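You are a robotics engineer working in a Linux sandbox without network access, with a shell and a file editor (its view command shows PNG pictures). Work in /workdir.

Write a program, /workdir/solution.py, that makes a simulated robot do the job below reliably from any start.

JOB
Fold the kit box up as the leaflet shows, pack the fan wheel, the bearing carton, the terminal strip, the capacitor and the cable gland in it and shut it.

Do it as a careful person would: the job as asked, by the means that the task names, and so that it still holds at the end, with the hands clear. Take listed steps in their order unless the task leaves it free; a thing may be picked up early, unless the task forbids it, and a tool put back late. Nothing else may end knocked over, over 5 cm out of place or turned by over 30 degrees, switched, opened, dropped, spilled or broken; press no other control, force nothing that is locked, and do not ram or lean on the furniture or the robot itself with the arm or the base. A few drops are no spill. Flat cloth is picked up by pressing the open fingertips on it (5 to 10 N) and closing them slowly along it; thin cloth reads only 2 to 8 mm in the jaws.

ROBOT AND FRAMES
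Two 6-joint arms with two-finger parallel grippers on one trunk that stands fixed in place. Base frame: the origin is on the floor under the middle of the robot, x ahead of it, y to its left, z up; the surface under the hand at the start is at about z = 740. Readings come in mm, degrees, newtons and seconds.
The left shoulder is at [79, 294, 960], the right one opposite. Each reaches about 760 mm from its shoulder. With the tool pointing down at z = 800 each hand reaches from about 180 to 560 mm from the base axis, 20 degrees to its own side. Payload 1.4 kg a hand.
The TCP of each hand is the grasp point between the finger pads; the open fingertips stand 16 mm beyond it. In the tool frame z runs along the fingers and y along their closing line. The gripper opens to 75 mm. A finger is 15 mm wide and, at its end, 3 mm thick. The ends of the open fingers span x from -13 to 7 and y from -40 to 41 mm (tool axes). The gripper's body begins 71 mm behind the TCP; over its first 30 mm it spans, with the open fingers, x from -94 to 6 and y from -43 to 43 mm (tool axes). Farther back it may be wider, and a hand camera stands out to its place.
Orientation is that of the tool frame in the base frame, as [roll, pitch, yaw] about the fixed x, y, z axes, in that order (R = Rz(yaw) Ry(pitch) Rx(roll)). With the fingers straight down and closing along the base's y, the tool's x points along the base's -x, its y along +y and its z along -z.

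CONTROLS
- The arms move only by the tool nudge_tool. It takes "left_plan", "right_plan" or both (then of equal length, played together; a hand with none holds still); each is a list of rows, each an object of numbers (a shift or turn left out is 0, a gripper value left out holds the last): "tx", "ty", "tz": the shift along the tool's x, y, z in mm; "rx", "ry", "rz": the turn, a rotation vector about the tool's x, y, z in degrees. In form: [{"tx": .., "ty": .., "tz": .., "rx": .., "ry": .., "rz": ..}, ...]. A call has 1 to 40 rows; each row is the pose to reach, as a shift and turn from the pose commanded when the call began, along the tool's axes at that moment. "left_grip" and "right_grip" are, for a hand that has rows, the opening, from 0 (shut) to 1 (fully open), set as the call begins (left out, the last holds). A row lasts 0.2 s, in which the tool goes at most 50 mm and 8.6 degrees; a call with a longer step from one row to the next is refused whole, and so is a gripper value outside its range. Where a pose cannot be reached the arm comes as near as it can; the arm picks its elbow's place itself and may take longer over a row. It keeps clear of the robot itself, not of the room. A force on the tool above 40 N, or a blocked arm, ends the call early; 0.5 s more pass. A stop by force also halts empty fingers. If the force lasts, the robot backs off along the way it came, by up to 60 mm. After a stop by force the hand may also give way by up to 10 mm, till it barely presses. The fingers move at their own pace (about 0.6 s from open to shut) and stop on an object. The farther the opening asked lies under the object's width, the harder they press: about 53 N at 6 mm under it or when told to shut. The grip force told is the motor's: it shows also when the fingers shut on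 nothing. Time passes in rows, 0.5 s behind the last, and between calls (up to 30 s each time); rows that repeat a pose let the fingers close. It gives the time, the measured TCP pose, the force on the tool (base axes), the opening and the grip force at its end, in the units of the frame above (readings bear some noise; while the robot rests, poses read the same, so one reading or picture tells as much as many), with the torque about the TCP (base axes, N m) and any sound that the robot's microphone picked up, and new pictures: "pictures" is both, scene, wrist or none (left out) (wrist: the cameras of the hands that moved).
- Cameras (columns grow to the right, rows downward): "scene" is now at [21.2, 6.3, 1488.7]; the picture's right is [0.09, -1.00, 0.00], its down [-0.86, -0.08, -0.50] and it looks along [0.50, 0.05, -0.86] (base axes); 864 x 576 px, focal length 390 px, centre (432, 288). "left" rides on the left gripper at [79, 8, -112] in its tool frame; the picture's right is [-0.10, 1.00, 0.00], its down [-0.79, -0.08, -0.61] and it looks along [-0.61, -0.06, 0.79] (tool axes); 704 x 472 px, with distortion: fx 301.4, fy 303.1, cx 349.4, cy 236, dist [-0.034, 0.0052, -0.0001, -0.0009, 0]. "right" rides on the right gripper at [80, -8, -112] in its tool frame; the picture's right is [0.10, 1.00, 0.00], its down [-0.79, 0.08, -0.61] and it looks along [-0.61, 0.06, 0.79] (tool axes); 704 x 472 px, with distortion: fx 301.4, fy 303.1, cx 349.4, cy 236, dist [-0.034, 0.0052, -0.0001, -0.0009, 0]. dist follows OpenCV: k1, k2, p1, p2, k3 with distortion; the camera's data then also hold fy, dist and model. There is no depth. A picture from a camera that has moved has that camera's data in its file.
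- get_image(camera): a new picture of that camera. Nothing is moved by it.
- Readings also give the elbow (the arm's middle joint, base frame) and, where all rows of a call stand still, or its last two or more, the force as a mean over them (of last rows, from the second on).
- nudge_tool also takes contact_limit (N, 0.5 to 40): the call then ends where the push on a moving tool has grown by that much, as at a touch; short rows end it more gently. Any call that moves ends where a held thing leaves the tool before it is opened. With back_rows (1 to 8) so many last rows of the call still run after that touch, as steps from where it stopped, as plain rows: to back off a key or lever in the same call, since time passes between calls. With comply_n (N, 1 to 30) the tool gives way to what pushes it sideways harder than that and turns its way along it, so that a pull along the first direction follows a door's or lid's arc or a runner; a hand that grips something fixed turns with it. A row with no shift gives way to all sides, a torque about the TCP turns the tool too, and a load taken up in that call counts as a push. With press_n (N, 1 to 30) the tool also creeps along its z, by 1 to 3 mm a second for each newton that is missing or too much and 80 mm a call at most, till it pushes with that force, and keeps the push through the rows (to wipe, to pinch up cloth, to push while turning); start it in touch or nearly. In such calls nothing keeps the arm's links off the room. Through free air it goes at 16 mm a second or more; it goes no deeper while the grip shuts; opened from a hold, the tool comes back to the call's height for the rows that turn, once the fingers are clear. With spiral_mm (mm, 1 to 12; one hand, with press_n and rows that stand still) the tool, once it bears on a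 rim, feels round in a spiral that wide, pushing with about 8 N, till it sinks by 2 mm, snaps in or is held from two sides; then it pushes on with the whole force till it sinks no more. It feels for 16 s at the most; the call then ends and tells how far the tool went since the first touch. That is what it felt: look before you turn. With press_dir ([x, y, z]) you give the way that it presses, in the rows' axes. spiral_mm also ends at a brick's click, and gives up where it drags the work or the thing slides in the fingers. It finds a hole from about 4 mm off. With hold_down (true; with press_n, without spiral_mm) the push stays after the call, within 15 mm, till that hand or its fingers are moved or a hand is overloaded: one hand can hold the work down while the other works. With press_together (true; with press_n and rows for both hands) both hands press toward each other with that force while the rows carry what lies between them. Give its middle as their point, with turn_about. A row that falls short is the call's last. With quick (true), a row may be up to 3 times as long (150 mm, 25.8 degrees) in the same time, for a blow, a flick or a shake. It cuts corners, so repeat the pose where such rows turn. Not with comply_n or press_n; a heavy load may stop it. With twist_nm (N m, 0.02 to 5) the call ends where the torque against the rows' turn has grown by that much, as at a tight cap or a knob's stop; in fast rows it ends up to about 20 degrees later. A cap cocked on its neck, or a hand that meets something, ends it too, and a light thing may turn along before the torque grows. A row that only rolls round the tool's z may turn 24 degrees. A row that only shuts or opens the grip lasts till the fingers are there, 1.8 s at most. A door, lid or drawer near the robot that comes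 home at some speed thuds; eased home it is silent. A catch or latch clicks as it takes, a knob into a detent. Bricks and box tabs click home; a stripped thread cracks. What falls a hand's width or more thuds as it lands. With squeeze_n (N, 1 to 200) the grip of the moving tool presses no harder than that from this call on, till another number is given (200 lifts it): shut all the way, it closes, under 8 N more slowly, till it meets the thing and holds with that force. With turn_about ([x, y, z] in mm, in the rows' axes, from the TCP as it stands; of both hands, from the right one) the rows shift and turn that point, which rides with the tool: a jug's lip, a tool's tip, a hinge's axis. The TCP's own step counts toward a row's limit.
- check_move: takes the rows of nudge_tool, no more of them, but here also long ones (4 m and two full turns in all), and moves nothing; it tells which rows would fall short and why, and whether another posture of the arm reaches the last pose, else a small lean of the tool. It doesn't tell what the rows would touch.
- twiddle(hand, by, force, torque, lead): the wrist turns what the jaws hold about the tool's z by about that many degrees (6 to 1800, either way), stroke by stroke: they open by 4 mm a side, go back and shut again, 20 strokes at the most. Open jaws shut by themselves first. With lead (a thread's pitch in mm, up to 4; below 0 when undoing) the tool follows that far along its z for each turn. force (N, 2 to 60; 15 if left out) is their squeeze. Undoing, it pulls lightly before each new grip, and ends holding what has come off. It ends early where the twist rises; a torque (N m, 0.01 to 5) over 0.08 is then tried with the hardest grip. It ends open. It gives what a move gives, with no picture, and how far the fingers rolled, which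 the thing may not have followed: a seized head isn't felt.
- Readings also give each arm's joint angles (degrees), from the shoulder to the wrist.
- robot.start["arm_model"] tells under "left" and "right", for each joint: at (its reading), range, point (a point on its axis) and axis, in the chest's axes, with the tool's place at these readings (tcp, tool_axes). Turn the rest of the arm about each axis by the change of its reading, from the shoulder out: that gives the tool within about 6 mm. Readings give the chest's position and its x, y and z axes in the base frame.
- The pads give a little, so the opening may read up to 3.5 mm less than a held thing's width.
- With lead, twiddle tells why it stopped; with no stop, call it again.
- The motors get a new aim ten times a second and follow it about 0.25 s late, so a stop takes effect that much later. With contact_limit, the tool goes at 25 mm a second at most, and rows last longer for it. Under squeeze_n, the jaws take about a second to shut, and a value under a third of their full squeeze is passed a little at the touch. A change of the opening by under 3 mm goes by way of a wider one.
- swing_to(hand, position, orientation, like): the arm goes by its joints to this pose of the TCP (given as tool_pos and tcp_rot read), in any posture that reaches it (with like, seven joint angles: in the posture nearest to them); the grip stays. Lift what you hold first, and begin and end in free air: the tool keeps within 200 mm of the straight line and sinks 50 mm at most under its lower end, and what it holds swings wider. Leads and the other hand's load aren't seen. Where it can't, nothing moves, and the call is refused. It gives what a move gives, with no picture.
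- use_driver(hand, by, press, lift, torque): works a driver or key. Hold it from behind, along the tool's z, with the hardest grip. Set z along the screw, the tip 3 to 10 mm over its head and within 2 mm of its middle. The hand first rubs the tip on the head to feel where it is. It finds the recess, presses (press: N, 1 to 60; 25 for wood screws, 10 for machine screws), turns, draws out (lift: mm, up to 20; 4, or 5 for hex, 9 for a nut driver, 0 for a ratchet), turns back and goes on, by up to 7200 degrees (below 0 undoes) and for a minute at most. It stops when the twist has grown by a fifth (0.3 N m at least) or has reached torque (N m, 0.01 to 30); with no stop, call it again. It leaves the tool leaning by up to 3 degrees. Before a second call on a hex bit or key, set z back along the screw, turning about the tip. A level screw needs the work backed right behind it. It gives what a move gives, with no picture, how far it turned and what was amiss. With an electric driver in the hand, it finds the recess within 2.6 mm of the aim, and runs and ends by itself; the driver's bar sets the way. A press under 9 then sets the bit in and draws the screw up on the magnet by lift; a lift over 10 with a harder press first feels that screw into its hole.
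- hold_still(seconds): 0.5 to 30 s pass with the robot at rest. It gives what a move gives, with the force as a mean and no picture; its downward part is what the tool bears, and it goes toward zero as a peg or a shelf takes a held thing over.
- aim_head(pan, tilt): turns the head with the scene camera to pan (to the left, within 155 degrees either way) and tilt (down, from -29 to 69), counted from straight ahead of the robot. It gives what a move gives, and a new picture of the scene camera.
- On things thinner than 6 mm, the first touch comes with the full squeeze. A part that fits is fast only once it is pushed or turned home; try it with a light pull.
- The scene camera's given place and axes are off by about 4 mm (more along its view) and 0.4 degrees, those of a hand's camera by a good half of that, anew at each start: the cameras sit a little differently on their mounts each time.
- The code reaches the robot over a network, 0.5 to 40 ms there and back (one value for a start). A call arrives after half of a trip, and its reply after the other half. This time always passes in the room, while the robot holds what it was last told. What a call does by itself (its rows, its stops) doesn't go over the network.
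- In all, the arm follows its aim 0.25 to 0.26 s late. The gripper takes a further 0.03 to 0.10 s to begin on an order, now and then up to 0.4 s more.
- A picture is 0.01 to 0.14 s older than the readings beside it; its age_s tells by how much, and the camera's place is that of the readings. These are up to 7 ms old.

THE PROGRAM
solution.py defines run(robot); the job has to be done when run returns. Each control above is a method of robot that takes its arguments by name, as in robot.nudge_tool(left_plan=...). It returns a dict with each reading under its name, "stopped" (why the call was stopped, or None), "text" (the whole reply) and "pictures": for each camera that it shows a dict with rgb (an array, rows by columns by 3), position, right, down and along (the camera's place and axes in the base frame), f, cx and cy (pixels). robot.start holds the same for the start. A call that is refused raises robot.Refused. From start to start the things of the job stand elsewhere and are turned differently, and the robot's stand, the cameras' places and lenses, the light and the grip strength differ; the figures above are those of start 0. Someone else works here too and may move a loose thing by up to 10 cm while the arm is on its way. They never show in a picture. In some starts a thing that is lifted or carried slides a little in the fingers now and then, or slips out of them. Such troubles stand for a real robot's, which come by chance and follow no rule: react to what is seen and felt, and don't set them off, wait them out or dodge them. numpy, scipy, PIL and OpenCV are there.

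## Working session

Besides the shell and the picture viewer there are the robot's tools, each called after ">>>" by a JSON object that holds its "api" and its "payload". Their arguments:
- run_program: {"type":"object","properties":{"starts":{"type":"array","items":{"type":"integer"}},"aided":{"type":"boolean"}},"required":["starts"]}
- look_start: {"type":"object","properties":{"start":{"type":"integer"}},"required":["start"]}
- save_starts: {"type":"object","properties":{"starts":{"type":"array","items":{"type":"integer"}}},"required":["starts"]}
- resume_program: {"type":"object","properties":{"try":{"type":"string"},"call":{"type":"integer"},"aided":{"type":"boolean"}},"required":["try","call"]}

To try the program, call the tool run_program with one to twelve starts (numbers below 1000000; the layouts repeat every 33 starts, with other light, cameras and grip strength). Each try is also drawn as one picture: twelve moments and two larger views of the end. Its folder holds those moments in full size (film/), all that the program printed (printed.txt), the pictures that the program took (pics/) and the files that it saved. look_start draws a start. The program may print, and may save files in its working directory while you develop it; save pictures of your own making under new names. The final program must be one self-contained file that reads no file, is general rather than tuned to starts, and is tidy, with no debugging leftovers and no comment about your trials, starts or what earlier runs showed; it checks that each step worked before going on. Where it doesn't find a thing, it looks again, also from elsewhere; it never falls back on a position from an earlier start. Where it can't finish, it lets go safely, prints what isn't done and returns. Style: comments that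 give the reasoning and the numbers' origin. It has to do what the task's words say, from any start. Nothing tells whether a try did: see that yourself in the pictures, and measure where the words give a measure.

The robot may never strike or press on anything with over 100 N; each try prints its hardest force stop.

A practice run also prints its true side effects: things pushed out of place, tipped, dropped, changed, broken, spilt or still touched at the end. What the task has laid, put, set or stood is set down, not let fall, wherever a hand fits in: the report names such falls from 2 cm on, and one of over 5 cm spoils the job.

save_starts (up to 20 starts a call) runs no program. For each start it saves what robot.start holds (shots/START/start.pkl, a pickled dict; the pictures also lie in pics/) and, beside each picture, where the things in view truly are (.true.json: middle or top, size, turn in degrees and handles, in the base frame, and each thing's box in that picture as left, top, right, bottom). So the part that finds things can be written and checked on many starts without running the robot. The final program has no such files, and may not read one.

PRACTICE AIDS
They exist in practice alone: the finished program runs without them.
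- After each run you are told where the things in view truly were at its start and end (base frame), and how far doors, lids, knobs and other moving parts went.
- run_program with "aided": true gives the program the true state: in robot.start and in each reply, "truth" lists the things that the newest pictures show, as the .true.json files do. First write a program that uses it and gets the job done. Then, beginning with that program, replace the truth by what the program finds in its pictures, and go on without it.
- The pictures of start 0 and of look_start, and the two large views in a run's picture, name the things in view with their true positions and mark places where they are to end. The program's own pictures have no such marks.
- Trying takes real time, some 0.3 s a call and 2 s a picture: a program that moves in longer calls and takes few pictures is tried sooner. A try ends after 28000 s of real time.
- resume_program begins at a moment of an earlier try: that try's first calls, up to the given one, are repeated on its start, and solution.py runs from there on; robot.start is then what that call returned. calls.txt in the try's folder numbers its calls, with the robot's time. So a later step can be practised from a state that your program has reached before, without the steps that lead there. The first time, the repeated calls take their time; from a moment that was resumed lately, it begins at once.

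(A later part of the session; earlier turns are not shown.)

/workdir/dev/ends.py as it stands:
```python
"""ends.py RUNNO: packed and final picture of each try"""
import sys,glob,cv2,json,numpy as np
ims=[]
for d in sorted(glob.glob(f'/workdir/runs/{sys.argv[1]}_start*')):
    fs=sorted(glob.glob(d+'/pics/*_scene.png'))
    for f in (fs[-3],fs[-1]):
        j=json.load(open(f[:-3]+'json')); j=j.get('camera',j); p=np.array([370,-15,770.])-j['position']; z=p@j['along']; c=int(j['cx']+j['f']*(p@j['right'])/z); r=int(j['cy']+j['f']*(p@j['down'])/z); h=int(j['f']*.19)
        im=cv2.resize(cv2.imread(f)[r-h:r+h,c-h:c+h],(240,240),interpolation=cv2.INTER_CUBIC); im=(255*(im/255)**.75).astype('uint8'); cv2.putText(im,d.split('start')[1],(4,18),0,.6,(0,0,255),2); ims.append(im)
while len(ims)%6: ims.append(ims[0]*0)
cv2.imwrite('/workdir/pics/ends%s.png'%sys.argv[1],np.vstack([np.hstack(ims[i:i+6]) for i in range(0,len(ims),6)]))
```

```bash
cd /workdir && python dev/ends.py 114; sed -n 520,1010p dev/kit.py
```

```text
def clearance(aim, jaw, points):
    """The least distance from the hand at an aim to any of the points; below 0 within it."""
    inner = jaw / 2
    blocks = np.array([[(-13, inner, -25), (7, inner + 7, 0)],              # fingertip
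                       [(-25, inner, -87), (7, inner + 16, -25)],           # finger
                       [(-94, 0, -220), (6, 43, -87)],                      # body
                       [(0, 0, -155), (100, 28, -108)]])                    # camera
    local = apply(inverse(aim.frame), points)
    local[:, 1] = abs(local[:, 1])
    outside = np.maximum(blocks[:, None, 0] - local, local - blocks[:, None, 1])
    return (np.linalg.norm(np.maximum(outside, 0), axis=2) + np.minimum(outside.max(2), 0)).min()


class Arm:
    """The robot's own model of an arm, and how the real arm differs from it.

    The errors are: six joint zeros, the sag of four joints under the hand's weight, the arm's
    foot as the scene camera would place it, and the seat of the hand's camera.
    """

    USUAL = np.r_[np.zeros(6), 0.1, 0, 0.45, 0.45, 0, 0, 0, 0, -0.3, np.zeros(7)]
    SPREAD = np.r_[1, 1, 1, 2.5, 2.5, 2.5, 0.1, 0.1, 0.2, 0.2,
                   20, 20, 10, 0.3, 0.3, 0.8, 3, 3, 3, 0.3, 0.3, 0.3]

    def __init__(self, model, chest):
        self.zero, self.limits = np.array(model["at"])[JOINTS], np.array(model["range"])[JOINTS]
        self.limits[2, 0] = 20                  # the elbow is stretched at 14 degrees
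        self.points = np.array(model["point"])[JOINTS] + chest
        self.axes = np.array([unit(axis) for axis in np.array(model["axis"])[JOINTS]])
        self.twists = np.zeros((6, 4, 4))
        self.twists[:, :3, :3] = np.cross(np.eye(3), self.axes[:, None])
        self.twists[:, :3, 3] = np.cross(self.points, self.axes)
        axes = Rotation.from_matrix(np.transpose(model["tool_axes"])).as_matrix()
        self.tool = pose(axes, np.add(model["tcp"], chest)) @ FINGERTIPS
        self.errors = self.USUAL.copy()

    def forward(self, angles):
        """The fingertips' pose as the robot reckons it, and the joints' points and axes."""
        turn = (angles - self.zero)[:, None, None]
        links = np.eye(4) + sin(turn) * self.twists + (1 - cos(turn)) * self.twists @ self.twists
        for i in range(1, 6):
            links[i] = links[i - 1] @ links[i]
        points = np.einsum("nij,nj->ni", links[:, :3, :3], self.points) + links[:, :3, 3]
        return links[5] @ self.tool, points, np.einsum("nij,nj->ni", links[:, :3, :3], self.axes)

    def true_pose(self, angles, errors=None):
        """Where the fingertips truly are at these joint readings."""
        errors = self.errors if errors is None else errors
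        frame, points, axes = self.forward(angles)
        weight_at = apply(frame, [0, 0, -106])
        lever = -np.cross(axes, weight_at - points)[1:5, 2] / 100
        bent = angles + errors[:6] + np.r_[0, errors[6:10] * lever, 0]
        foot = about([420, 0, TABLE_Z], errors[13:16])
        return shifted(foot, errors[10:13]) @ self.forward(bent)[0]

    def solve(self, goal, angles=ELBOW_UP, true=True):
        """Joint readings at which the fingertips are at the goal, and by how much they miss."""
        for _ in range(30):
            frame, points, axes = self.forward(angles)
            reached = self.true_pose(angles) if true else frame
            miss = np.r_[(goal - reached)[:3, 3], 3.5 * turn_of(goal @ inverse(reached))]
            if np.linalg.norm(miss) < 0.1:
                break
            slopes = np.c_[np.radians(np.cross(axes, frame[:3, 3] - points)), 3.5 * axes].T
            for _ in range(2):                  # the second time without the joints at their stops
                step = np.linalg.solve(slopes.T @ slopes + 0.02 * np.eye(6), slopes.T @ miss)
                slopes[:, angles == np.where(step < 0, *self.limits.T)] = 0
            before = angles
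            angles = np.clip(angles + step * min(1, 30 / abs(step).max()), *self.limits.T)
            if abs(angles - before).max() < 0.002 * np.linalg.norm(miss):   # held up by a limit
                break
        return angles, np.linalg.norm(miss)

    def room(self, goal):
        """Degrees left to the nearest joint limit; below 0 out of reach."""
        angles, miss = self.solve(goal)
        return -miss if miss > 1 else abs(self.limits.T - angles).min()

    def yielding(self, angles, load):
        """How far each joint's command must lie ahead for the fingertips to exert a load."""
        frame, points, axes = self.forward(angles)
        torques = np.cross(axes, frame[:3, 3] - points) @ load[0] + axes @ load[1]
        return np.degrees(torques / 1000 / STIFFNESS)


class Hand:
    """One hand.  Its aims are given in the rig's work frame, which is mostly that of the box."""

    def __init__(self, rig, name, start):
        self.rig, self.name, self.side = rig, name, SIDE[name]
        self.arm = Arm(start["arm_model"][name], start["chest position"])
        self.mount = inverse(self.read_pose) @ camera_pose(start["pictures"][name])
        self.resync()

    def reading(self, key):
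        return self.rig.readings[f"{self.name}_{key}"]

    @property
    def other(self):
        return self.rig.hands[OTHER[self.name]]

    @property
    def jaw(self):
        return self.reading("grip_width")

    @property
    def read_pose(self):
        matrix = Rotation.from_euler("xyz", self.reading("tcp_rot"), degrees=True).as_matrix()
        return pose(matrix, self.reading("tool_pos")) @ FINGERTIPS

    @property
    def angles(self):
        """The joint readings, made finer with the pose reading."""
        return self.arm.solve(self.read_pose, np.array(self.reading("joint angles"))[JOINTS],
                              true=False)[0]

    @property
    def now(self):
        """Where the fingertips truly are, in the work frame."""
        return inverse(self.rig.frame) @ self.arm.true_pose(self.angles)

    @property
    def aim(self):
        """What was last asked of the hand, in the work frame."""
        return self.goal.moved(inverse(self.rig.frame))

    def camera(self, angles, errors=None):
        """Where the hand's camera truly is at these joint readings, in the base frame."""
        errors = self.arm.errors if errors is None else errors
        return self.arm.true_pose(angles, errors) @ small_pose(errors[16:]) @ self.mount

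    def resync(self):
        """Takes the arm as it stands for what was commanded."""
        self.posture, self.command = self.angles, self.read_pose
        self.goal = Aim(self.arm.true_pose(self.posture))

    def command_for(self, goal, posture):
        """The posture at a goal in the base frame, and the pose to command so as to rest there."""
        posture, miss = self.arm.solve(goal.frame, posture)
        if miss > 25:
            raise Trouble(f"the {self.name} hand cannot reach")
        ahead = posture + self.arm.yielding(posture, goal.load)
        return posture, self.arm.forward(np.clip(ahead, *(self.arm.limits + [1, -1]).T))[0]

    def go(self, *aims, **options):
        self.rig.move({self: aims}, **options)

    def row(self, command):
        """A pose to command as a row of a plan."""
        step = six_of(FINGERTIPS @ inverse(self.command) @ command @ inverse(FINGERTIPS))
        return dict(zip(("tx", "ty", "tz", "rx", "ry", "rz"), step.tolist()))

    def feasible(self, aims):
        """The aims before the first at which the arm would meet the other arm or the trunk."""
        posture, plan = self.posture, []
        for aim in aims:
            posture, command = self.command_for(aim.moved(self.rig.frame), posture)
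            plan.append(self.row(command))
        reply = self.rig.robot.check_move(**{f"{self.name}_plan": plan})
        short = re.search(r"fall short: row (\d+)", reply["text"])
        return aims[:int(short[1]) - 1] if short else aims

    def leeway(self, *aims):
        """How near the hand comes to the box as the joints turn evenly from aim to aim."""
        postures = [self.arm.solve(self.rig.frame @ aim.frame)[0] for aim in aims]
        way = np.linspace(postures, postures[1:] + postures[-1:], 12).reshape(-1, 6)
        return min(clearance(Aim(self.arm.true_pose(angles)), self.jaw, self.rig.obstacles)
                   for angles in way)

    def swing(self, aim):
        """Goes to an aim through free air, setting out or arriving higher if the box is between."""
        start, aim = Aim(self.aim.frame), Aim(aim.frame)
        wanted, ways = min(self.leeway(start), self.leeway(aim), 20) - 3, []
        for rise, drop in sorted(50 * np.mgrid[:4, :4].reshape(2, -1).T, key=sum):
            high = [self.eased(end.raised(z)) if z else end
                    for end, z in ((start, rise), (aim, drop))]
            if all(self.arm.room(self.rig.frame @ end.frame) > 0
                   for end, z in zip(high, (rise, drop)) if z):
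                ways.append((self.leeway(start, *high, aim), high))
                if ways[-1][0] >= wanted:
                    break
        first, last = max(ways, key=lambda way: way[0])[1]
        if first is not start:
            self.go(first, speed=150)
        self.turn_joints(last)
        if last is not aim:
            self.go(aim, speed=150)

    def turn_joints(self, aim):
        """Goes to an aim by the joints, which also takes any load off."""
        goal = Aim(self.rig.frame @ aim.frame)
        posture, command = self.command_for(goal, ELBOW_UP)
        tcp = command @ inverse(FINGERTIPS)
        self.rig.call("swing_to", hand=self.name, position=tcp[:3, 3].tolist(),
                      orientation=Rotation.from_matrix(tcp[:3, :3]).as_euler("xyz", True).tolist(),
                      like=np.insert(posture, 2, 0).tolist())
        self.goal, self.posture, self.command = goal, posture, command

    def eased(self, aim):
        """The aim, leaning towards the shoulder as far as the arm's reach demands."""
        place = aim.frame[:3, 3]
        for lean in range(0, 33, 4):
            leaning = about(place, lean * np.cross(UP, self.towards_shoulder(place))) @ aim.frame
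            if self.arm.room(self.rig.frame @ leaning) > 2:
                return Aim(leaning, *aim.load)
        return aim

    def midway(self, *ends):
        """Halfway between two aims, turned the way round that the wrist's range allows."""
        frames = [self.rig.frame @ end.frame for end in ends]
        turned = self.arm.true_pose(np.mean([self.arm.solve(frame)[0] for frame in frames], 0))
        middle = pose(turned[:3, :3], np.mean(frames, 0)[:3, 3])
        return self.eased(Aim(inverse(self.rig.frame) @ middle))

    def reach(self, aim, height, **options):
        """Swings to a height above an aim and comes straight down to it."""
        self.swing(self.eased(aim.at_height(height)))
        self.go(aim.pushing((0, 0, 0)), speed=150, **options)

    def rise(self, height=95):
        """Takes the load off and goes straight up."""
        start = Aim(self.aim.frame)
        self.go(start, speed=60, push=8)
        self.go(self.eased(start.at_height(height)), speed=150)

    def towards_shoulder(self, place):
        """The level direction from a point of the work frame to the arm's shoulder."""
        shoulder = apply(inverse(self.rig.frame), self.arm.points[0])
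        return unit(np.r_[shoulder[:2] - place[:2], 0])

    @property
    def outward(self):
        """The axis of the work frame that points most nearly to this hand's own side."""
        own = self.side * self.rig.frame[1, :3]
        return np.round(own / abs(own).max() * 0.5001)

    def park(self):
        """To its own side, out of the scene camera's way."""
        aim = pointing([300, 480 * self.side, 964], -UP, -U)
        if np.linalg.norm(self.goal.frame - aim.frame) > 1:
            self.swing(aim.moved(inverse(self.rig.frame)))

    def look(self):
        self.rig.call("nudge_tool", pictures="wrist", **{f"{self.name}_plan": [{}]})
        return View(self.rig.readings["pictures"][self.name], self.camera(self.angles))


class Rig:
    """The robot, its latest readings and its two hands."""

    def __init__(self, robot):
        self.robot, self.readings, self.frame = robot, dict(robot.start), np.eye(4)
        self.hands = {name: Hand(self, name, robot.start) for name in HANDS}
        self.left, self.right = self.hands.values()
        self.camera_error, self.gaze, self.clicks = np.eye(4), None, 0
        self.obstacles = np.array([[400, 0, TABLE_Z]])

    def call(self, control, **arguments):
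        """Calls the robot, and raises Trouble where it refuses, stops or falls short."""
        try:
            reply = getattr(self.robot, control)(**arguments)
        except self.robot.Refused as refusal:
            trouble = Refusal(f"{control} was refused: {refusal}")
        else:
            self.readings.update(reply)
            self.clicks += reply["text"].count("click")
            reason = reply.get("stopped") or next((k for k in reply if "out of reach" in k), None)
            trouble = reason and Trouble(reason)
        if trouble:
            for hand in self.hands.values():
                if f"{hand.name}_plan" in arguments or arguments.get("hand") == hand.name:
                    hand.resync()
            raise trouble

    def move(self, paths, speed=40, turn=5, push=3, grip=None, squeeze=None):
        """Takes the hands through their aims, in step with each other.

        A row goes as far as `speed` (mm/s) allows, turns by `turn` degrees and changes the force
        by `push` newtons at the most.  `grip` is an opening in mm for the first hand.
        """
        legs = max(map(len, paths.values()))
        paths = {hand: [hand.goal] + [aims[min(i, len(aims) - 1)].moved(self.frame)
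                                      for i in range(legs)] for hand, aims in paths.items()}
        commands = {hand: [hand.command] for hand in paths}
        postures, ends = {hand: hand.posture for hand in paths}, {}
        for leg in range(legs):
            count = 1
            for a, b in (path[leg:leg + 2] for path in paths.values()):
                count = max(count, np.linalg.norm((b.frame - a.frame)[:3, 3]) / (0.2 * speed),
                            np.linalg.norm(turn_of(inverse(a.frame) @ b.frame)) / turn,
                            np.linalg.norm((b.load - a.load) * [[1], [0.012]]) / push)
            for share in np.linspace(0, 1, int(np.ceil(count - 1e-6)) + 1)[1:]:
                for hand, path in paths.items():
                    postures[hand], ends[hand] = hand.command_for(
                        path[leg].towards(path[leg + 1], share), postures[hand])
                self.add_rows(commands, ends)
        options = {} if squeeze is None else {"squeeze_n": squeeze}
        if grip is not None:
            options[f"{next(iter(paths)).name}_grip"] = grip / JAW
        for first in range(1, len(next(iter(commands.values()))), 40):
            for hand, poses in commands.items():
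                poses = poses[first:first + 40]
                options[f"{hand.name}_plan"] = [hand.row(command) for command in poses]
                hand.command, hand.posture, hand.goal = poses[-1], postures[hand], paths[hand][-1]
            self.call("nudge_tool", **options)

    @staticmethod
    def add_rows(commands, ends):
        """Adds a row for each hand, or more where one would pass the 50 mm or 8.6 degrees."""
        steps = [six_of(inverse(commands[hand][-1]) @ end) for hand, end in ends.items()]
        count = 1 + int(max(max(np.linalg.norm(s[:3]) / 46, np.linalg.norm(s[3:]) / 8.4)
                            for s in steps))
        for hand, end in ends.items():
            last = commands[hand][-1]
            commands[hand] += [between(last, end, (i + 1) / count) for i in range(count)]

    def wait(self, seconds):
        self.call("hold_still", seconds=seconds)

    def park(self):
        with suppress(Trouble):             # the right arm may bar the left one's way
            self.left.park()
        self.right.park()
        self.left.park()

    def look(self, gaze):
        """A picture of the scene camera at a pan and tilt, with both hands out of its way."""
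        self.park()
        if self.gaze == tuple(gaze):
            self.call("get_image", camera="scene")
        else:
            self.call("aim_head", pan=float(gaze[0]), tilt=float(gaze[1]))
            self.gaze = tuple(gaze)
        picture = self.readings["pictures"]["scene"]
        return View(picture, camera_pose(picture) @ self.camera_error)


# ---------------------------------------------------------------------------------- calibration
# The readings put a hand up to 15 mm and 5 degrees from where it is, too far for 3 mm card.  The
# flat blank is a target of known shape, so each hand takes pictures of it in a dozen postures.

def scene_camera_error(box, view):
    """The scene camera's error as far as the blank shows it, weighed against the given spread."""
    given = view.camera
    information = refine_camera(box, view, (3, 2, 2))
    prior = np.diag(1 / np.square([4, 4, 6, 0.4, 0.4, 0.4]))
    return small_pose(np.linalg.solve(information + prior,
                                      information @ six_of(inverse(given) @ view.camera)))


def calibration_aims(hand, box, count=12):
    """Postures within easy reach, unlike each other, in which the hand's camera sees the blank."""
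    marks = apply(box.frame, MARKS[MARKS[:, 6] > 0, :3])
    middle, candidates = apply(box.frame, [50, 0, 0]), []
    for share in Halton(6, scramble=False).random(350):
        lean = rotation(60 * share[0] * np.array([cos(360 * share[1]), sin(360 * share[1]), 0]))
        yaw = 300 * share[2] - 150
        place = [250 + 220 * share[3], middle[1] + hand.side * (380 * share[4] - 100),
                 TABLE_Z + 110 + 70 * share[5]]
        aim = pointing(place, lean @ -UP, lean @ [-cos(yaw), -sin(yaw), 0])
        camera, wrist = aim.frame @ hand.mount, apply(aim.frame, [0, 0, -216])
        seen = apply(inverse(camera), marks)
        seen = seen[seen[:, 2] > 0, :2] / seen[seen[:, 2] > 0, 2:]
        # The hand itself fills the picture's lower middle.
        hidden = (seen[:, 1] > 0) & (abs(seen[:, 0]) < 0.75)
        seen = seen[(abs(seen) < [1.1, 0.72]).all(1) & ~hidden]
        if (len(seen) > 110 and np.linalg.eigvalsh(np.cov(seen.T))[0] > 0.025
                and 200 < wrist[0] < 480 and hand.side * wrist[1] > -100
                and camera[2, 3] > TABLE_Z + 130 and hand.arm.room(aim.frame) > 10):
            candidates.append((len(seen), hand.arm.solve(aim.frame)[0], aim))
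    chosen = sorted(candidates, key=lambda c: c[0])[-1:]
    while len(chosen) < min(count, len(candidates)):
        chosen.append(max(candidates, key=lambda c: min(np.linalg.norm(
            (c[1] - other[1]) * [2, 2, 2, 1, 1, 0.6]) for other in chosen)))
    return [aim for _, _, aim in chosen]


def sight_blank(box, view, rough):
    """The camera's pose from one picture with its information matrix, or None if unsure."""
    if rough:
        seen = match_outline(box, view, np.arange(-9, 10, 3))
        view.camera = box.frame @ inverse(seen.frame) @ view.camera
    information = refine_camera(box, view, (20, 14, 9, 6, 4, 2, 2) if rough else (9, 6, 4, 2, 2))
    found = Edges(box, view).found()
    if np.isfinite(found).sum() > 60 and np.nanmean(found) > 0.7:
        return view.camera, information
    return None


def fingertip_pixels(hand, views):
    """Where the two open fingertips show; over many pictures the background averages out."""
    grey = np.median([view.picture["rgb"].mean(2) for view in views], 0).astype("float32")
    # The corner of each finger that shows uppermost, in the fingertips' frame.
    corners = np.array([[7.0, side * (hand.jaw / 2 + 1.5), -1.7] for side in (-1, 1)])
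    pixels = []
    for column, row in np.round(views[0].project(corners, hand.mount)).astype(int):
        patch = cv2.resize(grey[row - 25:row + 25, column - 25:column + 25], None, fx=4, fy=4,
                           interpolation=cv2.INTER_CUBIC)
        finger = patch < (np.percentile(patch, 5) + np.median(patch)) / 2
        top = min(finger.any(1).argmax(), len(finger) - 5)
        across = np.average(np.arange(200), weights=finger[top + 4] + 1e-9)
        pixels.append(np.array([across, top]) / 4 - 0.375 + [column - 25, row - 25])
    return corners, np.array(pixels)


def fit_arm(hand, sightings, tips=None):
    """Sets the arm's errors to those that explain the sightings; returns each one's miss."""
    slack = np.diag(np.square([0.7, 0.7, 0.7, 0.2, 0.2, 0.2]))      # play in the joints
    whitening = [np.linalg.cholesky(np.linalg.inv(slack + 3 * np.linalg.pinv(information))).T
                 for _, _, information in sightings]

    def misses(errors):
        return np.array([white @ six_of(inverse(hand.camera(angles, errors)) @ camera)
                         for white, (angles, camera, _) in zip(whitening, sightings)])

    def all_misses(errors):
        each = misses(errors)
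        each /= (1 + (each ** 2).sum(1, keepdims=True) / 40) ** 0.4      # tames a wrong sighting
        parts = [each.ravel(), (errors - Arm.USUAL) / Arm.SPREAD]
        if tips:
            view, corners, pixels = tips
            off = view.project(corners, small_pose(errors[16:]) @ hand.mount) - pixels
            parts.append(3 * np.arctan(off.ravel() / 2))
        return np.concatenate(parts)

    hand.arm.errors = least_squares(all_misses, hand.arm.errors, x_scale=Arm.SPREAD,
                                    max_nfev=8, ftol=1e-3).x
    return np.linalg.norm(misses(hand.arm.errors), axis=1)


def calibrate(hand, box):
    """Takes the pictures and fits the arm's errors to them: roughly, and then finely."""
    hand.rig.frame, hand.arm.errors = np.eye(4), Arm.USUAL.copy()
    shots, sightings = [], []
    for aim in calibration_aims(hand, box):
        try:
            hand.swing(aim)
        except Trouble:
            continue
        shots.append((hand.look(), hand.angles))
        sighting = sight_blank(box, shots[-1][0], rough=True)
        if sighting:
            sightings.append((shots[-1][1], *sighting))
            if len(sightings) in (1, 3):            # an early guess guides the later pictures
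                fit_arm(hand, sightings)
    if len(sightings) < 4:
        raise Trouble(f"the {hand.name} camera does not find the blank")
    views = [view for view, _ in shots]
    tips = views[0], *fingertip_pixels(hand, views)
    fit_arm(hand, sightings, tips)
    sightings = []
    for view, angles in shots:
        view.camera = hand.camera(angles)
        sighting = sight_blank(box, view, rough=False)
        if sighting:
            sightings.append((angles, *sighting))
    if len(sightings) < 6 or (fit_arm(hand, sightings, tips) < 6).sum() < 6:
        raise Trouble(f"the {hand.name} camera's pictures do not agree")
    hand.resync()
    hand.park()


# ---------------------------------------------------------------------------------- the parts

BLUE = 0.15                                 # blue over red: 0.3 on the carton, 0 on the table


def blurred(image, mm):
    return cv2.GaussianBlur(image.astype("float32"), (0, 0), mm / MAP_CELL)


def surroundings(image):
    """The median of a map of log colours over 90 mm, in which no part is left."""
    return cv2.medianBlur(np.clip(image * 100 + 150.5, 0, 255).astype("uint8"), 45) / 100 - 1.5


def peaks(image, least):
    """Each local maximum of a map above a bound: its value, the cells round it and its place."""
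    image = image.astype("float32")
    for row, column in np.argwhere((image > least) & (image == cv2.dilate(image, np.ones((9, 9))))):
        window = np.s_[max(row - 9, 0):row + 10, max(column - 9, 0):column + 10]
        weight = np.maximum(image[window] - image[row, column] / 2, 0)
        yield image[row, column], window, np.array([np.average(axis[window], weights=weight)
                                                    for axis in (MAP_X, MAP_Y)])


def circle_round(image, mm):
    """For each cell of a map, the values at eight points on a circle round it."""
    angles = np.arange(0, 360, 45)
    shifts = np.round(mm / MAP_CELL * np.c_[cos(angles), sin(angles)]).astype(int)
    return np.array([np.roll(image, shift, (0, 1)) for shift in shifts])
```

View /workdir/runs/114_start188/film.png

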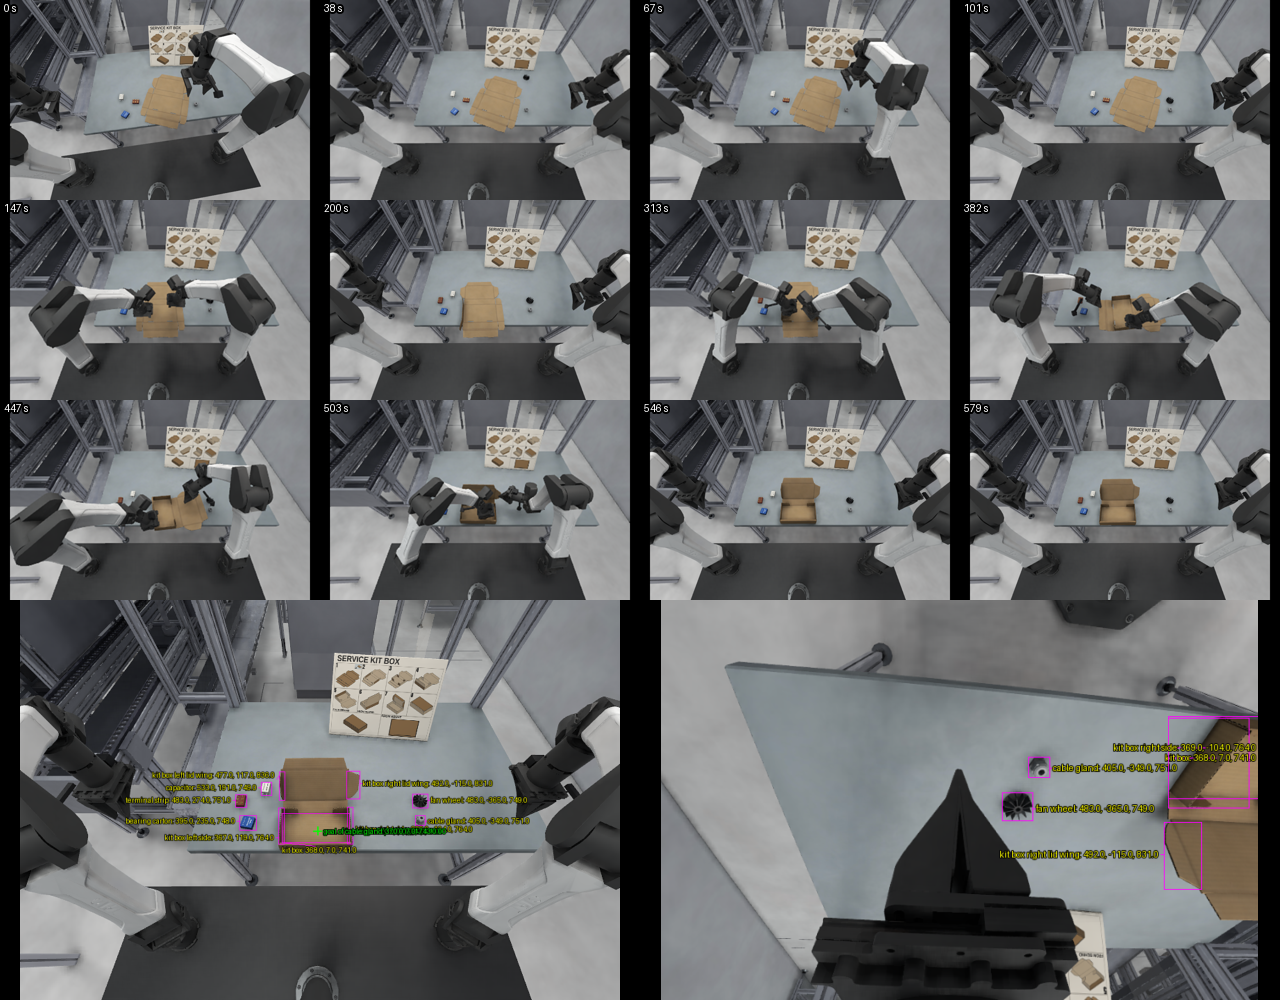

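```bash
cd /workdir && sed -n 1440,1880p dev/kit.py
```

```text
    """Lifts the front wall, rolls it over the ears and presses its tabs into their slots."""
    plane, jaw, clicks = Across(hand, (-BACK, 0), -U), 48, hand.rig.clicks

    def rolling(angle, radius=33, force=9):
        """The inner finger on the inner wall, which is `angle` on from the upright front wall."""
        middle, last = 88 + angle / 2, 88 + angle
        out = WALL * cos(88) + 6.9 * cos(middle) + radius * cos(last) + 1.5 * sin(last)
        z = 1.5 + WALL * sin(88) + 6.9 * sin(middle) + radius * sin(last) - 1.5 * cos(last)
        push = last + min(0, 0.3 * (60 - angle))
        return plane.aim(out + 3 * max(0, cos(angle)), z, 0,
                         (-force * sin(push), force * cos(push)), -jaw)

    hand.swing(plane.aim(110, 90, -12))
    hold_down(hand.other, (40, 0), [-2, 0, -23], 12, lean=32)
    hand.go(plane.aim(110, 22, -12), speed=150, grip=0)
    hand.go(plane.aim(92, 24, -12, (-2, 0)), plane.aim(82, 40, -12, (-5, 2)),
            plane.aim(63, 62, -8, (-5, 1)), plane.aim(37, 79, 0, (-4.5, 0)))
    # The outer finger now keeps the front wall upright, and the inner one rolls the rest over.
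    hand.go(plane.aim(13, 81, 0, (-4.5, -1), -jaw), rolling(15, force=5), rolling(25, force=8),
            grip=jaw)
    hand.go(rolling(45), rolling(65), rolling(90), rolling(110), rolling(128, 36),
            plane.aim(-27, 18, 0, (4, -8), -jaw), plane.aim(-25, 11, 0, (6, -8), -jaw))
    hand.go(plane.aim(-4, 12, 0, (0, -2)), speed=60, grip=0, squeeze=200)
    hand.rig.wait(2)
    # The tabs now stand over their slots.  Under a light grip the fingers slide down the two
    # walls, and drag the inner one down into the slots.
    hand.go(plane.aim(-4, 11, 0, (0, -4)), grip=0, squeeze=17)
    hand.go(plane.aim(-4, 6, 0, (0, -26)), push=2)
    hand.rig.wait(3)
    hand.go(plane.aim(-4, 6, 0, (0, -6)), push=6)
    hand.go(plane.aim(-4, 6, 0, (0, -6)), grip=40, squeeze=200)
    hand.go(plane.aim(-4, 12), plane.aim(-4, 75), speed=120)
    hand.other.rise()
    if hand.rig.clicks < clicks + 2:            # one for each tab; a press on top may yet seat them
        hand.other.park()
        seat_tabs(hand)


# ---------------------------------------------------------------------------------- the lid

class Lid:
    """The lid in the box frame, from the back wall's angle and the lid's own slope."""

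    def __init__(self, back, slope):
        self.back, self.slope = back, slope
        self.hinge = np.array([BACK + WALL * cos(back), 0, CARD / 2 + WALL * sin(back)])
        self.up = np.array([cos(slope), 0, sin(slope)])
        self.inward = np.array([-sin(slope), 0, cos(slope)])

    @classmethod
    def of(cls, box):
        return cls(box["back wall"], box["back wall"] + box["lid"])

    def towards(self, back, slope, share):
        return Lid(self.back + share * (back - self.back),
                   self.slope + share * (slope - self.slope))

    def wing(self, side, angle, slant, along, tilt=0, clear=0):
        """Pinches a wing `along` mm from the hinge, the fingers `slant` degrees off its crease.

        With a `tilt` the jaws stand that much farther round than the wing, and bend it as they
        shut.  `clear` draws the hand back along its fingers.
        """
        out = side * cos(angle) * V + sin(angle) * self.inward
        place = self.hinge + 107 * side * V + along * self.up + 20 * out
        behind = cos(slant) * self.up + sin(slant) * out
        aim = pointing(place + clear * behind, -behind, cos(slant) * out - sin(slant) * self.up)
        return aim.moved(about(place, side * tilt * self.up))

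    def flap(self, side, angle, slant, tilt=0, clear=0):
        """Pinches the flap from its edge, 66 mm to one side; the rest is as for a wing."""
        out = cos(angle) * self.up + sin(angle) * self.inward
        place = self.hinge + LID * self.up + 66 * side * V + 14 * out
        behind = cos(slant) * side * V + sin(slant) * out
        return pointing(place + clear * behind, -behind, side * V).moved(about(place, -tilt * V))


def pinch(hand, aim, clear, jaw):
    """Slips the open fingers over a panel's edge and shuts them; `aim` takes the clearance."""
    hand.swing(aim(clear).raised(max(0, 70 - aim(clear).frame[2, 3])))
    hand.go(aim(clear), speed=120, grip=jaw)
    hand.go(aim(0), speed=80)
    hand.go(aim(0), grip=0, squeeze=200)
    if hand.jaw < 1:
        raise Trouble("there is no card between the fingers")


def unpinch(hand, aim):
    """Lets go of the lid where it rests by itself, and takes both hands away."""
    hand.go(aim(0), speed=80, turn=7)
    hand.go(aim(0), grip=30)
    hand.go(aim(60), speed=120)
    hand.park()
    hand.other.rise(100)


def raise_lid(hand, box):
    """Lifts lid and back wall by a wing, and then bends the crease between them."""
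    lid, angle = Lid.of(box), box[f"{hand.name} wing"]
    tilt = max(28 - angle, 0)

    def slant(slope):
        """The card swivels a little between the fingers, which keeps the joints off their stops."""
        return np.interp(slope, [20, 90], [88, 72]) + (box["x"] - 345) / 7

    def held(back, slope, force=(0, 0, 0), clear=0):
        return Lid(back, slope).wing(hand.side, 26, slant(slope), 62, clear=clear).pushing(force)

    hold_down(hand.other, (-20, 45 * hand.side), -25 * UP, 30)
    pinch(hand, lambda clear: lid.wing(hand.side, angle, slant(lid.slope), 62, tilt, clear), 42, 40)
    path = [lid.towards(90, 90, share) for share in np.linspace(0.2, 1, 5)]
    hand.go(*(held(on.back, on.slope, on.slope / 36 * on.inward + 2 * on.up) for on in path),
            speed=80, turn=7)
    hand.rig.wait(8)
    hand.go(held(60, 90, -2 * UP), held(27, 92, -6 * UP), speed=80, turn=7)
    hand.rig.wait(8)
    unpinch(hand, lambda clear: held(44, 76, clear=clear))


def fold_wing(hand, box):
    """Pinches the wing on this hand's side and twists it inward about its crease."""
    lid, angle, raised = Lid.of(box), box[f"{hand.name} wing"], Lid(57, 97)
    tilt = max(25 - angle, 0)

    def held(on, angle, tilt=0, clear=0):
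        return on.wing(hand.side, angle, 38, 82, tilt, clear)

    hold_down(hand.other, (-22, -64 * hand.side), -25 * UP, 0, lean=32, twist=-10)
    pinch(hand, lambda clear: held(lid, angle, tilt, clear), 55, 50)
    # The wrist turns far enough only while the lid is drawn upright.
    way = [held(lid.towards(raised.back, raised.slope, share),
                angle + tilt + share * (100 - angle - tilt)) for share in np.linspace(0, 1, 7)[1:]]
    way += [held(raised, a) for a in (110, 120, 130, 137, 143.5, 150)]
    hand.go(*hand.feasible(way) or way, speed=80, turn=7)
    hand.rig.wait(8)
    hand.go(*(held(raised, a) for a in (137, 123, 110)), speed=80, turn=7)
    unpinch(hand, lambda clear: held(Lid(lid.back, lid.slope + 2), 88, clear=clear))


def fold_flap(hand, box):
    """Pinches the flap and twists it inward about its crease."""
    lid, angle = Lid.of(box), box["flap"]
    tilt = max(42 - angle, 0)
    slant = np.interp(box["x"], [320, 385], [90, 64])       # far out, the arm is short otherwise

    def held(on, angle, tilt=0, clear=0):
        return on.flap(hand.side, angle, slant, tilt, clear)

    hold_down(hand.other, (-25, -62 * hand.side), -25 * UP, 12)
    pinch(hand, lambda clear: held(lid, angle, tilt, clear), 45, 50)
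    hand.go(*(held(lid.towards(38, 62, share), (1 - share) * (angle + tilt) + share * 108)
              for share in np.linspace(0, 1, 7)[1:]), speed=80, turn=7)
    hand.rig.wait(8)
    hand.go(held(Lid(40, 70), 85), speed=80, turn=7)
    unpinch(hand, lambda clear: held(lid, 60, clear=clear))


def carry_box(hand, route):
    """Takes the box by its double front wall and slides it along a route of poses."""
    side = hand.side * V
    grasp = pointing([-63, 0, 24], -side * sin(14) - UP * cos(14), side)
    hand.reach(grasp, 90, grip=36)
    hand.go(grasp, grip=0, squeeze=200)
    if hand.jaw < 5:
        raise Trouble("the front wall is not between the fingers")
    hand.go(*(grasp.raised(1).moved(inverse(route[0].frame) @ box.frame) for box in route),
            speed=80, turn=6)
    hand.go(hand.aim, grip=34)
    hand.go(hand.aim.moved(pose(place=-60 * hand.aim.frame[:3, 2])), speed=120)


def spread_sides(rig):
    """Pushes both side walls outward from within, at the same time so that the box stays put."""
    planes = [Across(hand, (-30, SIDEWAYS * hand.side), hand.side * V)
              for hand in rig.hands.values()]

    def both(*stages, **options):
        rig.move({plane.hand: [plane.aim(out, z, -6, (force, 0)) for out, z, force in stages]
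                  for plane in planes}, **options)

    for plane in planes:
        plane.hand.reach(plane.aim(-20, 36, -6), 90, grip=0)
    both((-9, 36, 1), (-8, 36, 7))
    rig.wait(3)
    both((-8, 36, 1), (-18, 36, 0), (-18, 90, 0), speed=80)


FORK = 60                                   # the opening of the hand behind the box


def together(front, fronts, back, backs, **options):
    """Moves the hands before and behind the box in step; a `grip` is meant for the front one."""
    front.hand.rig.move({front.hand: fronts, back.hand: backs}, **options)


def lower_lid(front, back, lid):
    """One hand stands before the box as a stop.  The other comes from behind with open fingers:
    the lower pushes the back wall up, and the upper brings the lid down.  Tells whether the wings
    went in."""
    def stop(force):
        return front.aim(1, 28, -45, (-force, 0))

    def fork(out, z, lean, inward, down=0):
        return back.aim(out, z, lean, (-inward, -down), FORK)

    front.hand.swing(front.aim(14, 90, -45))
    front.hand.go(front.aim(12, 28, -45), stop(0), speed=80, grip=0)
    back.hand.swing(fork(125, 70, -70, 0))
    low = min(33, lid.hinge[2] + 7)             # higher up it would fold the lid and not the wall
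    back.hand.go(fork(110, low + 2, -72, 0), speed=100, grip=FORK)
    together(front, [stop(1), stop(4), stop(7)],
             back, [fork(45, low, -72, 1), fork(15, 33, -72, 4), fork(0, 35, -72, 7)], speed=50)
    together(front, [stop(7), stop(5), stop(3)],
             back, [fork(0, 35, -55, 7, 1), fork(0, 35, -45, 5, 3), fork(0, 35, -36, 3, 4)])
    return back.hand.now[2, 3] < back.hand.aim.frame[2, 3] + 7


def on_lid(front, slope, lean, out, jaw, inward=0, down=0):
    """The front hand's inner finger on the lid at this slope, and the outer one that far out."""
    run = BACK + 68 + out - jaw * cos(lean)
    z = WALL + CARD + run * sin(slope) / cos(slope) - jaw * sin(lean)
    return front.aim(out, z, -lean, (-inward, -down), jaw, 0)


def tuck_flap(front, back, depth):
    """With one finger on the lid and the other on the flap, the front hand pushes the flap to
    `depth` mm behind the front wall's face and then down, while the other hand backs the box."""
    def backing(inward, down=0):
        return back.aim(0, 35, -40, (-inward, -down), FORK)

    def both(fronts, backs, **options):
        together(front, fronts, back, backs, **options)

    def steer(*stages):
        """The arm yields 4 mm to a newton, so each stage's miss corrects the next one's force."""
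        for stage in stages:
            both([on_lid(front, *stage, *load)], [backing(load[0])], grip=stage[3])
            miss = (on_lid(front, *stage).frame - front.hand.now)[[0, 2], 3]
            load[:] = np.clip(load + miss * [0.22, -0.35], 0, 9)

    # The back wall as it is felt is surer than as it was seen.
    felt = np.clip(back.finger(1)[0] + 1, -15, 15) * U
    front.point, back.point = front.point + felt, back.point + felt
    both([front.aim(30, 35, -40), front.aim(35, 120, -15)], [backing(0, 3)], speed=100)
    both([on_lid(front, 46, 0, 0, 56), on_lid(front, 32, 0, 12, 56, 0, 1),
          on_lid(front, 24, 4, 17, 56, 0, 1.5)],
         [backing(0, 3), backing(0, 1), backing(0)], grip=56)
    # The flap's edge clears the wall while the lid is steeper than 19 degrees, and the fingertip
    # must be 15 mm in by then.  The hand turns down with the lid, so that neither finger slides.
    load = np.array([2.5, 1.5])
    steer((25, 9, 0, 50), (25, 14, -12, 44), (24, 17, -depth, 40), (24, 17, -depth, 40),
          (22, 19, -depth, 40))
    load[1] += 1
    steer((16, 24, 2 - depth, 40), (11, 27, 3 - depth, 40), (11, 27, 3 - depth, 40))
    out, z = front.finger(-1)
    tucked = bearing(BACK + 68 + out, z - WALL - CARD) < 14.5   # on the wall's top it is 17
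    if tucked:
        # The wall now holds the flap.  The finger lets go, or its friction would hold the lid up.
        both([on_lid(front, 10, 10, -13, 40, 2, 6.5)], [backing(2)], turn=8)
        both([on_lid(front, 9, 3, 18, 70, 0, 7)], [backing(0)], grip=70, turn=8, speed=100)
        both([on_lid(front, 0, 0, 18, 70, 0, 13)], [backing(0)])
    both([on_lid(front, 3 if tucked else 24, 0, 18, 70), on_lid(front, 46, 0, 18, 70)],
         [backing(0), back.aim(25, 60, -40, jaw=FORK)], grip=70, push=5, speed=80)


def press_lid(hand):
    """Presses on the lid near its edge, and tells whether it was felt to be right down."""
    plane = Across(hand, (-38, 0), -U)
    hand.reach(plane.aim(0, 72), 100, grip=0)
    hand.go(plane.aim(0, 52, 0, (0, -2)), plane.aim(0, 45, 0, (0, -12)))
    hand.rig.wait(5)
    height = hand.now[2, 3]
    hand.rise()
    return height < 47                          # a shut lid is felt at 42, one on the rim at 50


def push_box(hand, distance):
    """Pushes the shut box along by the middle of its right side, which takes about 1 N."""
    plane = Across(hand, (0, -SIDEWAYS), -V)
    hand.reach(plane.aim(20, 22), 90, grip=0)
    hand.go(plane.aim(8 - distance, 22, 0, (-1, 0)), speed=30)
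    hand.go(plane.aim(25 - distance, 22))
    hand.rise()


def print_shows(box, view):
    """Whether the blue band on the lid's outside lies where it does on a shut box."""
    band = np.mgrid[30:51:4, -70:71:4, 49:50].reshape(3, -1).T
    warm = view.sample(view.warm, view.project(apply(box.frame, band)))
    return np.median(warm) < 0.13               # the band has -0.05, an open box 0.3 or more


# ---------------------------------------------------------------------------------- the job

# Where the box stands for each stage (x, y, heading), so that both hands reach what they fold.
SIDES_AT, FRONT_AT = (370, -5, 0), (375, -15, -90)
PACK_AT, SHUT_AT = (340, 5, 0), (375, -20, -90)
POSE = ["x", "y", "heading"]
TRAY = {"front wall": 89.5, "wall top": 80, "inner wall": 99, "left side": 89, "right side": 89,
        "left front ear": 89.5, "right front ear": 89.5}        # as the locked tabs hold them
SHUT = {"back wall": 88, "lid": 95, "flap": 84, "left wing": 88, "right wing": 88}
AJAR = {"back wall": 50, "lid": 40, "flap": 55, "left wing": 86, "right wing": 86}  # sprung open
STOWAGE = (-48, -102), (63, 102)            # the floor (u, v) that the flap and wings leave free
CARRY, OVER_WALL = 33, 60                   # a part's foot just clears the others, or the wall
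PLATE_EDGE = np.mgrid[170:171, -420:421:12, 830:861:15].reshape(3, -1).T    # the robot's own front


def over_part(place, facing, lean, floor=0):
    """Grasp in the base frame, with the fingertips 5 mm above what the part stands on."""
    side = np.array([cos(facing), sin(facing), 0])
    tip = np.r_[place[:2], TABLE_Z + floor + 5 + 7 * sin(abs(lean))] - 6 * sin(lean) * side
    return pointing(tip, -side * sin(lean) - UP * cos(lean), side)


class Job:
    """What is known of the box and the parts, and the steps of the work with their checks."""

    def __init__(self, robot):
        self.rig, self.parts = Rig(robot), kit_parts()
        self.left, self.right = self.rig.left, self.rig.right
        self.box = self.station = self.table = self.view = self.gaze = None
        self.locked = self.lid_home = False

    # ------------------------------------------------------------------------------ looking

    def believe(self, box):
        self.box, self.rig.frame, self.rig.obstacles = box, box.frame, box.skin()

    def fitted(self, box, scans):
        """The box fitted to the latest picture: its place, then the creases named in each scan."""
        view, fits = self.view, []
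        # The search widens till the edges agree: as expected, moved, or turned any way.
        for turns in (None, np.arange(-24, 25, 4), np.arange(-180, 180, 5)):
            guess = box if turns is None else match_outline(box, view, turns)
            guess = refine_box(guess, view, POSE)
            for ranges in scans:
                guess = scan_creases(guess, view, ranges)
            loose = [name for name in CREASES
                     if abs(guess[name]) > 3 and not (self.locked and name in TRAY)]
            guess = refine_box(guess, view, POSE + loose, (4, 3, 2, 2))
            fits.append((Edges(guess, view).score(), guess))
            if agreement(guess, view) > (0.85 if turns is None else 0.62):
                break
        return max(fits, key=lambda fit: fit[0])[1]

    def observe(self, expected=None, *scans):
        """Brings the box up to date.  A right fit agrees by 0.7 or more, a wrong one by 0.3."""
        box = self.box.but(expected or {})
        self.rig.obstacles = np.concatenate([self.box.skin(), box.skin()])
        for aside in (0, -20, 20):
            self.view = self.rig.look(self.gaze + [aside, 0])
            guess = self.fitted(box, scans)
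            if agreement(guess, self.view) > 0.45:
                self.believe(guess)
                return
        raise Trouble("the box is not to be seen")

    def find_blank(self):
        for self.gaze in np.array([(0, 58), (0, 50), (-12, 64), (12, 58)]):
            self.view = self.rig.look(self.gaze)
            box = match_outline(Box().at(400, 0, 0), self.view, np.arange(-180, 180, 4))
            self.box = refine_box(box, self.view, POSE)
            if agreement(self.box, self.view) > 0.6:
                self.rig.camera_error = scene_camera_error(self.box, self.view)
                self.observe()
                self.table = Table(self.view, self.box)
                return
        raise Trouble("the blank is not to be seen")

    def calibrate(self, hand):
        """Calibrates on the blank, and again if somebody has moved it meanwhile."""
        for _ in range(3):
            before, agreed = self.box, True
            try:
                calibrate(hand, before)
            except Trouble:
                agreed = False
            self.observe()
            if agreed and abs(six_of(inverse(before.frame) @ self.box.frame)).max() < 1.5:
                return
        raise Trouble(f"the {hand.name} arm cannot be calibrated")

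    # ------------------------------------------------------------------------------ trying

    def let_go(self):
        """Takes the load off, opens the fingers and lifts the hands clear of the box."""
        def height(hand):
            return (self.rig.frame @ hand.now)[2, 3] - TABLE_Z

        barred = []
        # The lower hand comes last, since it may be holding the box down.
        for hand in sorted(self.rig.hands.values(), key=height, reverse=True):
            if height(hand) > 200:
                continue
            with suppress(Trouble):
                hand.turn_joints(Aim(hand.now))
            opening = min(max(hand.jaw + 14, 28), JAW)
            for _ in range(3):                  # a stop by force also halts the fingers
                with suppress(Trouble):
                    hand.go(hand.aim, grip=opening, squeeze=200)
                    break
            # Backing out along the fingers frees them from whatever they straddle.
            backed = hand.aim.moved(pose(place=-45 * hand.aim.frame[:3, 2]))
            try:
                hand.go(hand.eased(backed), hand.eased(backed.raised(55)), speed=100)
            except Trouble:
                barred.append(hand)
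        for hand in barred:                     # the other arm is now out of its way
            with suppress(Trouble):
                hand.go(hand.eased(hand.aim.raised(80)), speed=100)

    def achieve(self, what, done, action, review, tries=3, passable=None):
        """Does an action and reviews the result till it is done, or at the last passable."""
        for _ in range(tries):
            if done():
                return
            try:
                action()
            except Trouble as trouble:
                print(f"{what}: {trouble}; looking again")
                self.let_go()
            review()
        if not (passable or done)():
            raise Trouble(f"{what} did not work")

    # ------------------------------------------------------------------------------ moving the box

    def clear_of_leaflet(self, box):
        spare = self.table.spare(np.concatenate(box.outlines()))
        return box.but({"x": box["x"] + min(spare - 10, 0)})

    def stand(self, x, y, heading):
        """The box at about that place, as far as the table's edge and the leaflet allow."""
        x = max(x, self.table.near + BACK + 6)      # the front wall has to stand on the table
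        options = [self.clear_of_leaflet(self.box.at(x, y + aside, heading + turn))
                   for aside in (0, -25, 25, -50) for turn in (0, -8, 8)]
        return min(options, key=lambda box: x - box["x"] + 0.3 * abs(box["y"] - y)
                   + 0.8 * abs(box["heading"] - heading))

    def ear_stand(self, hand, box):
        """The box, or a better stand if the hand would meet the robot's body at its front ear."""
```

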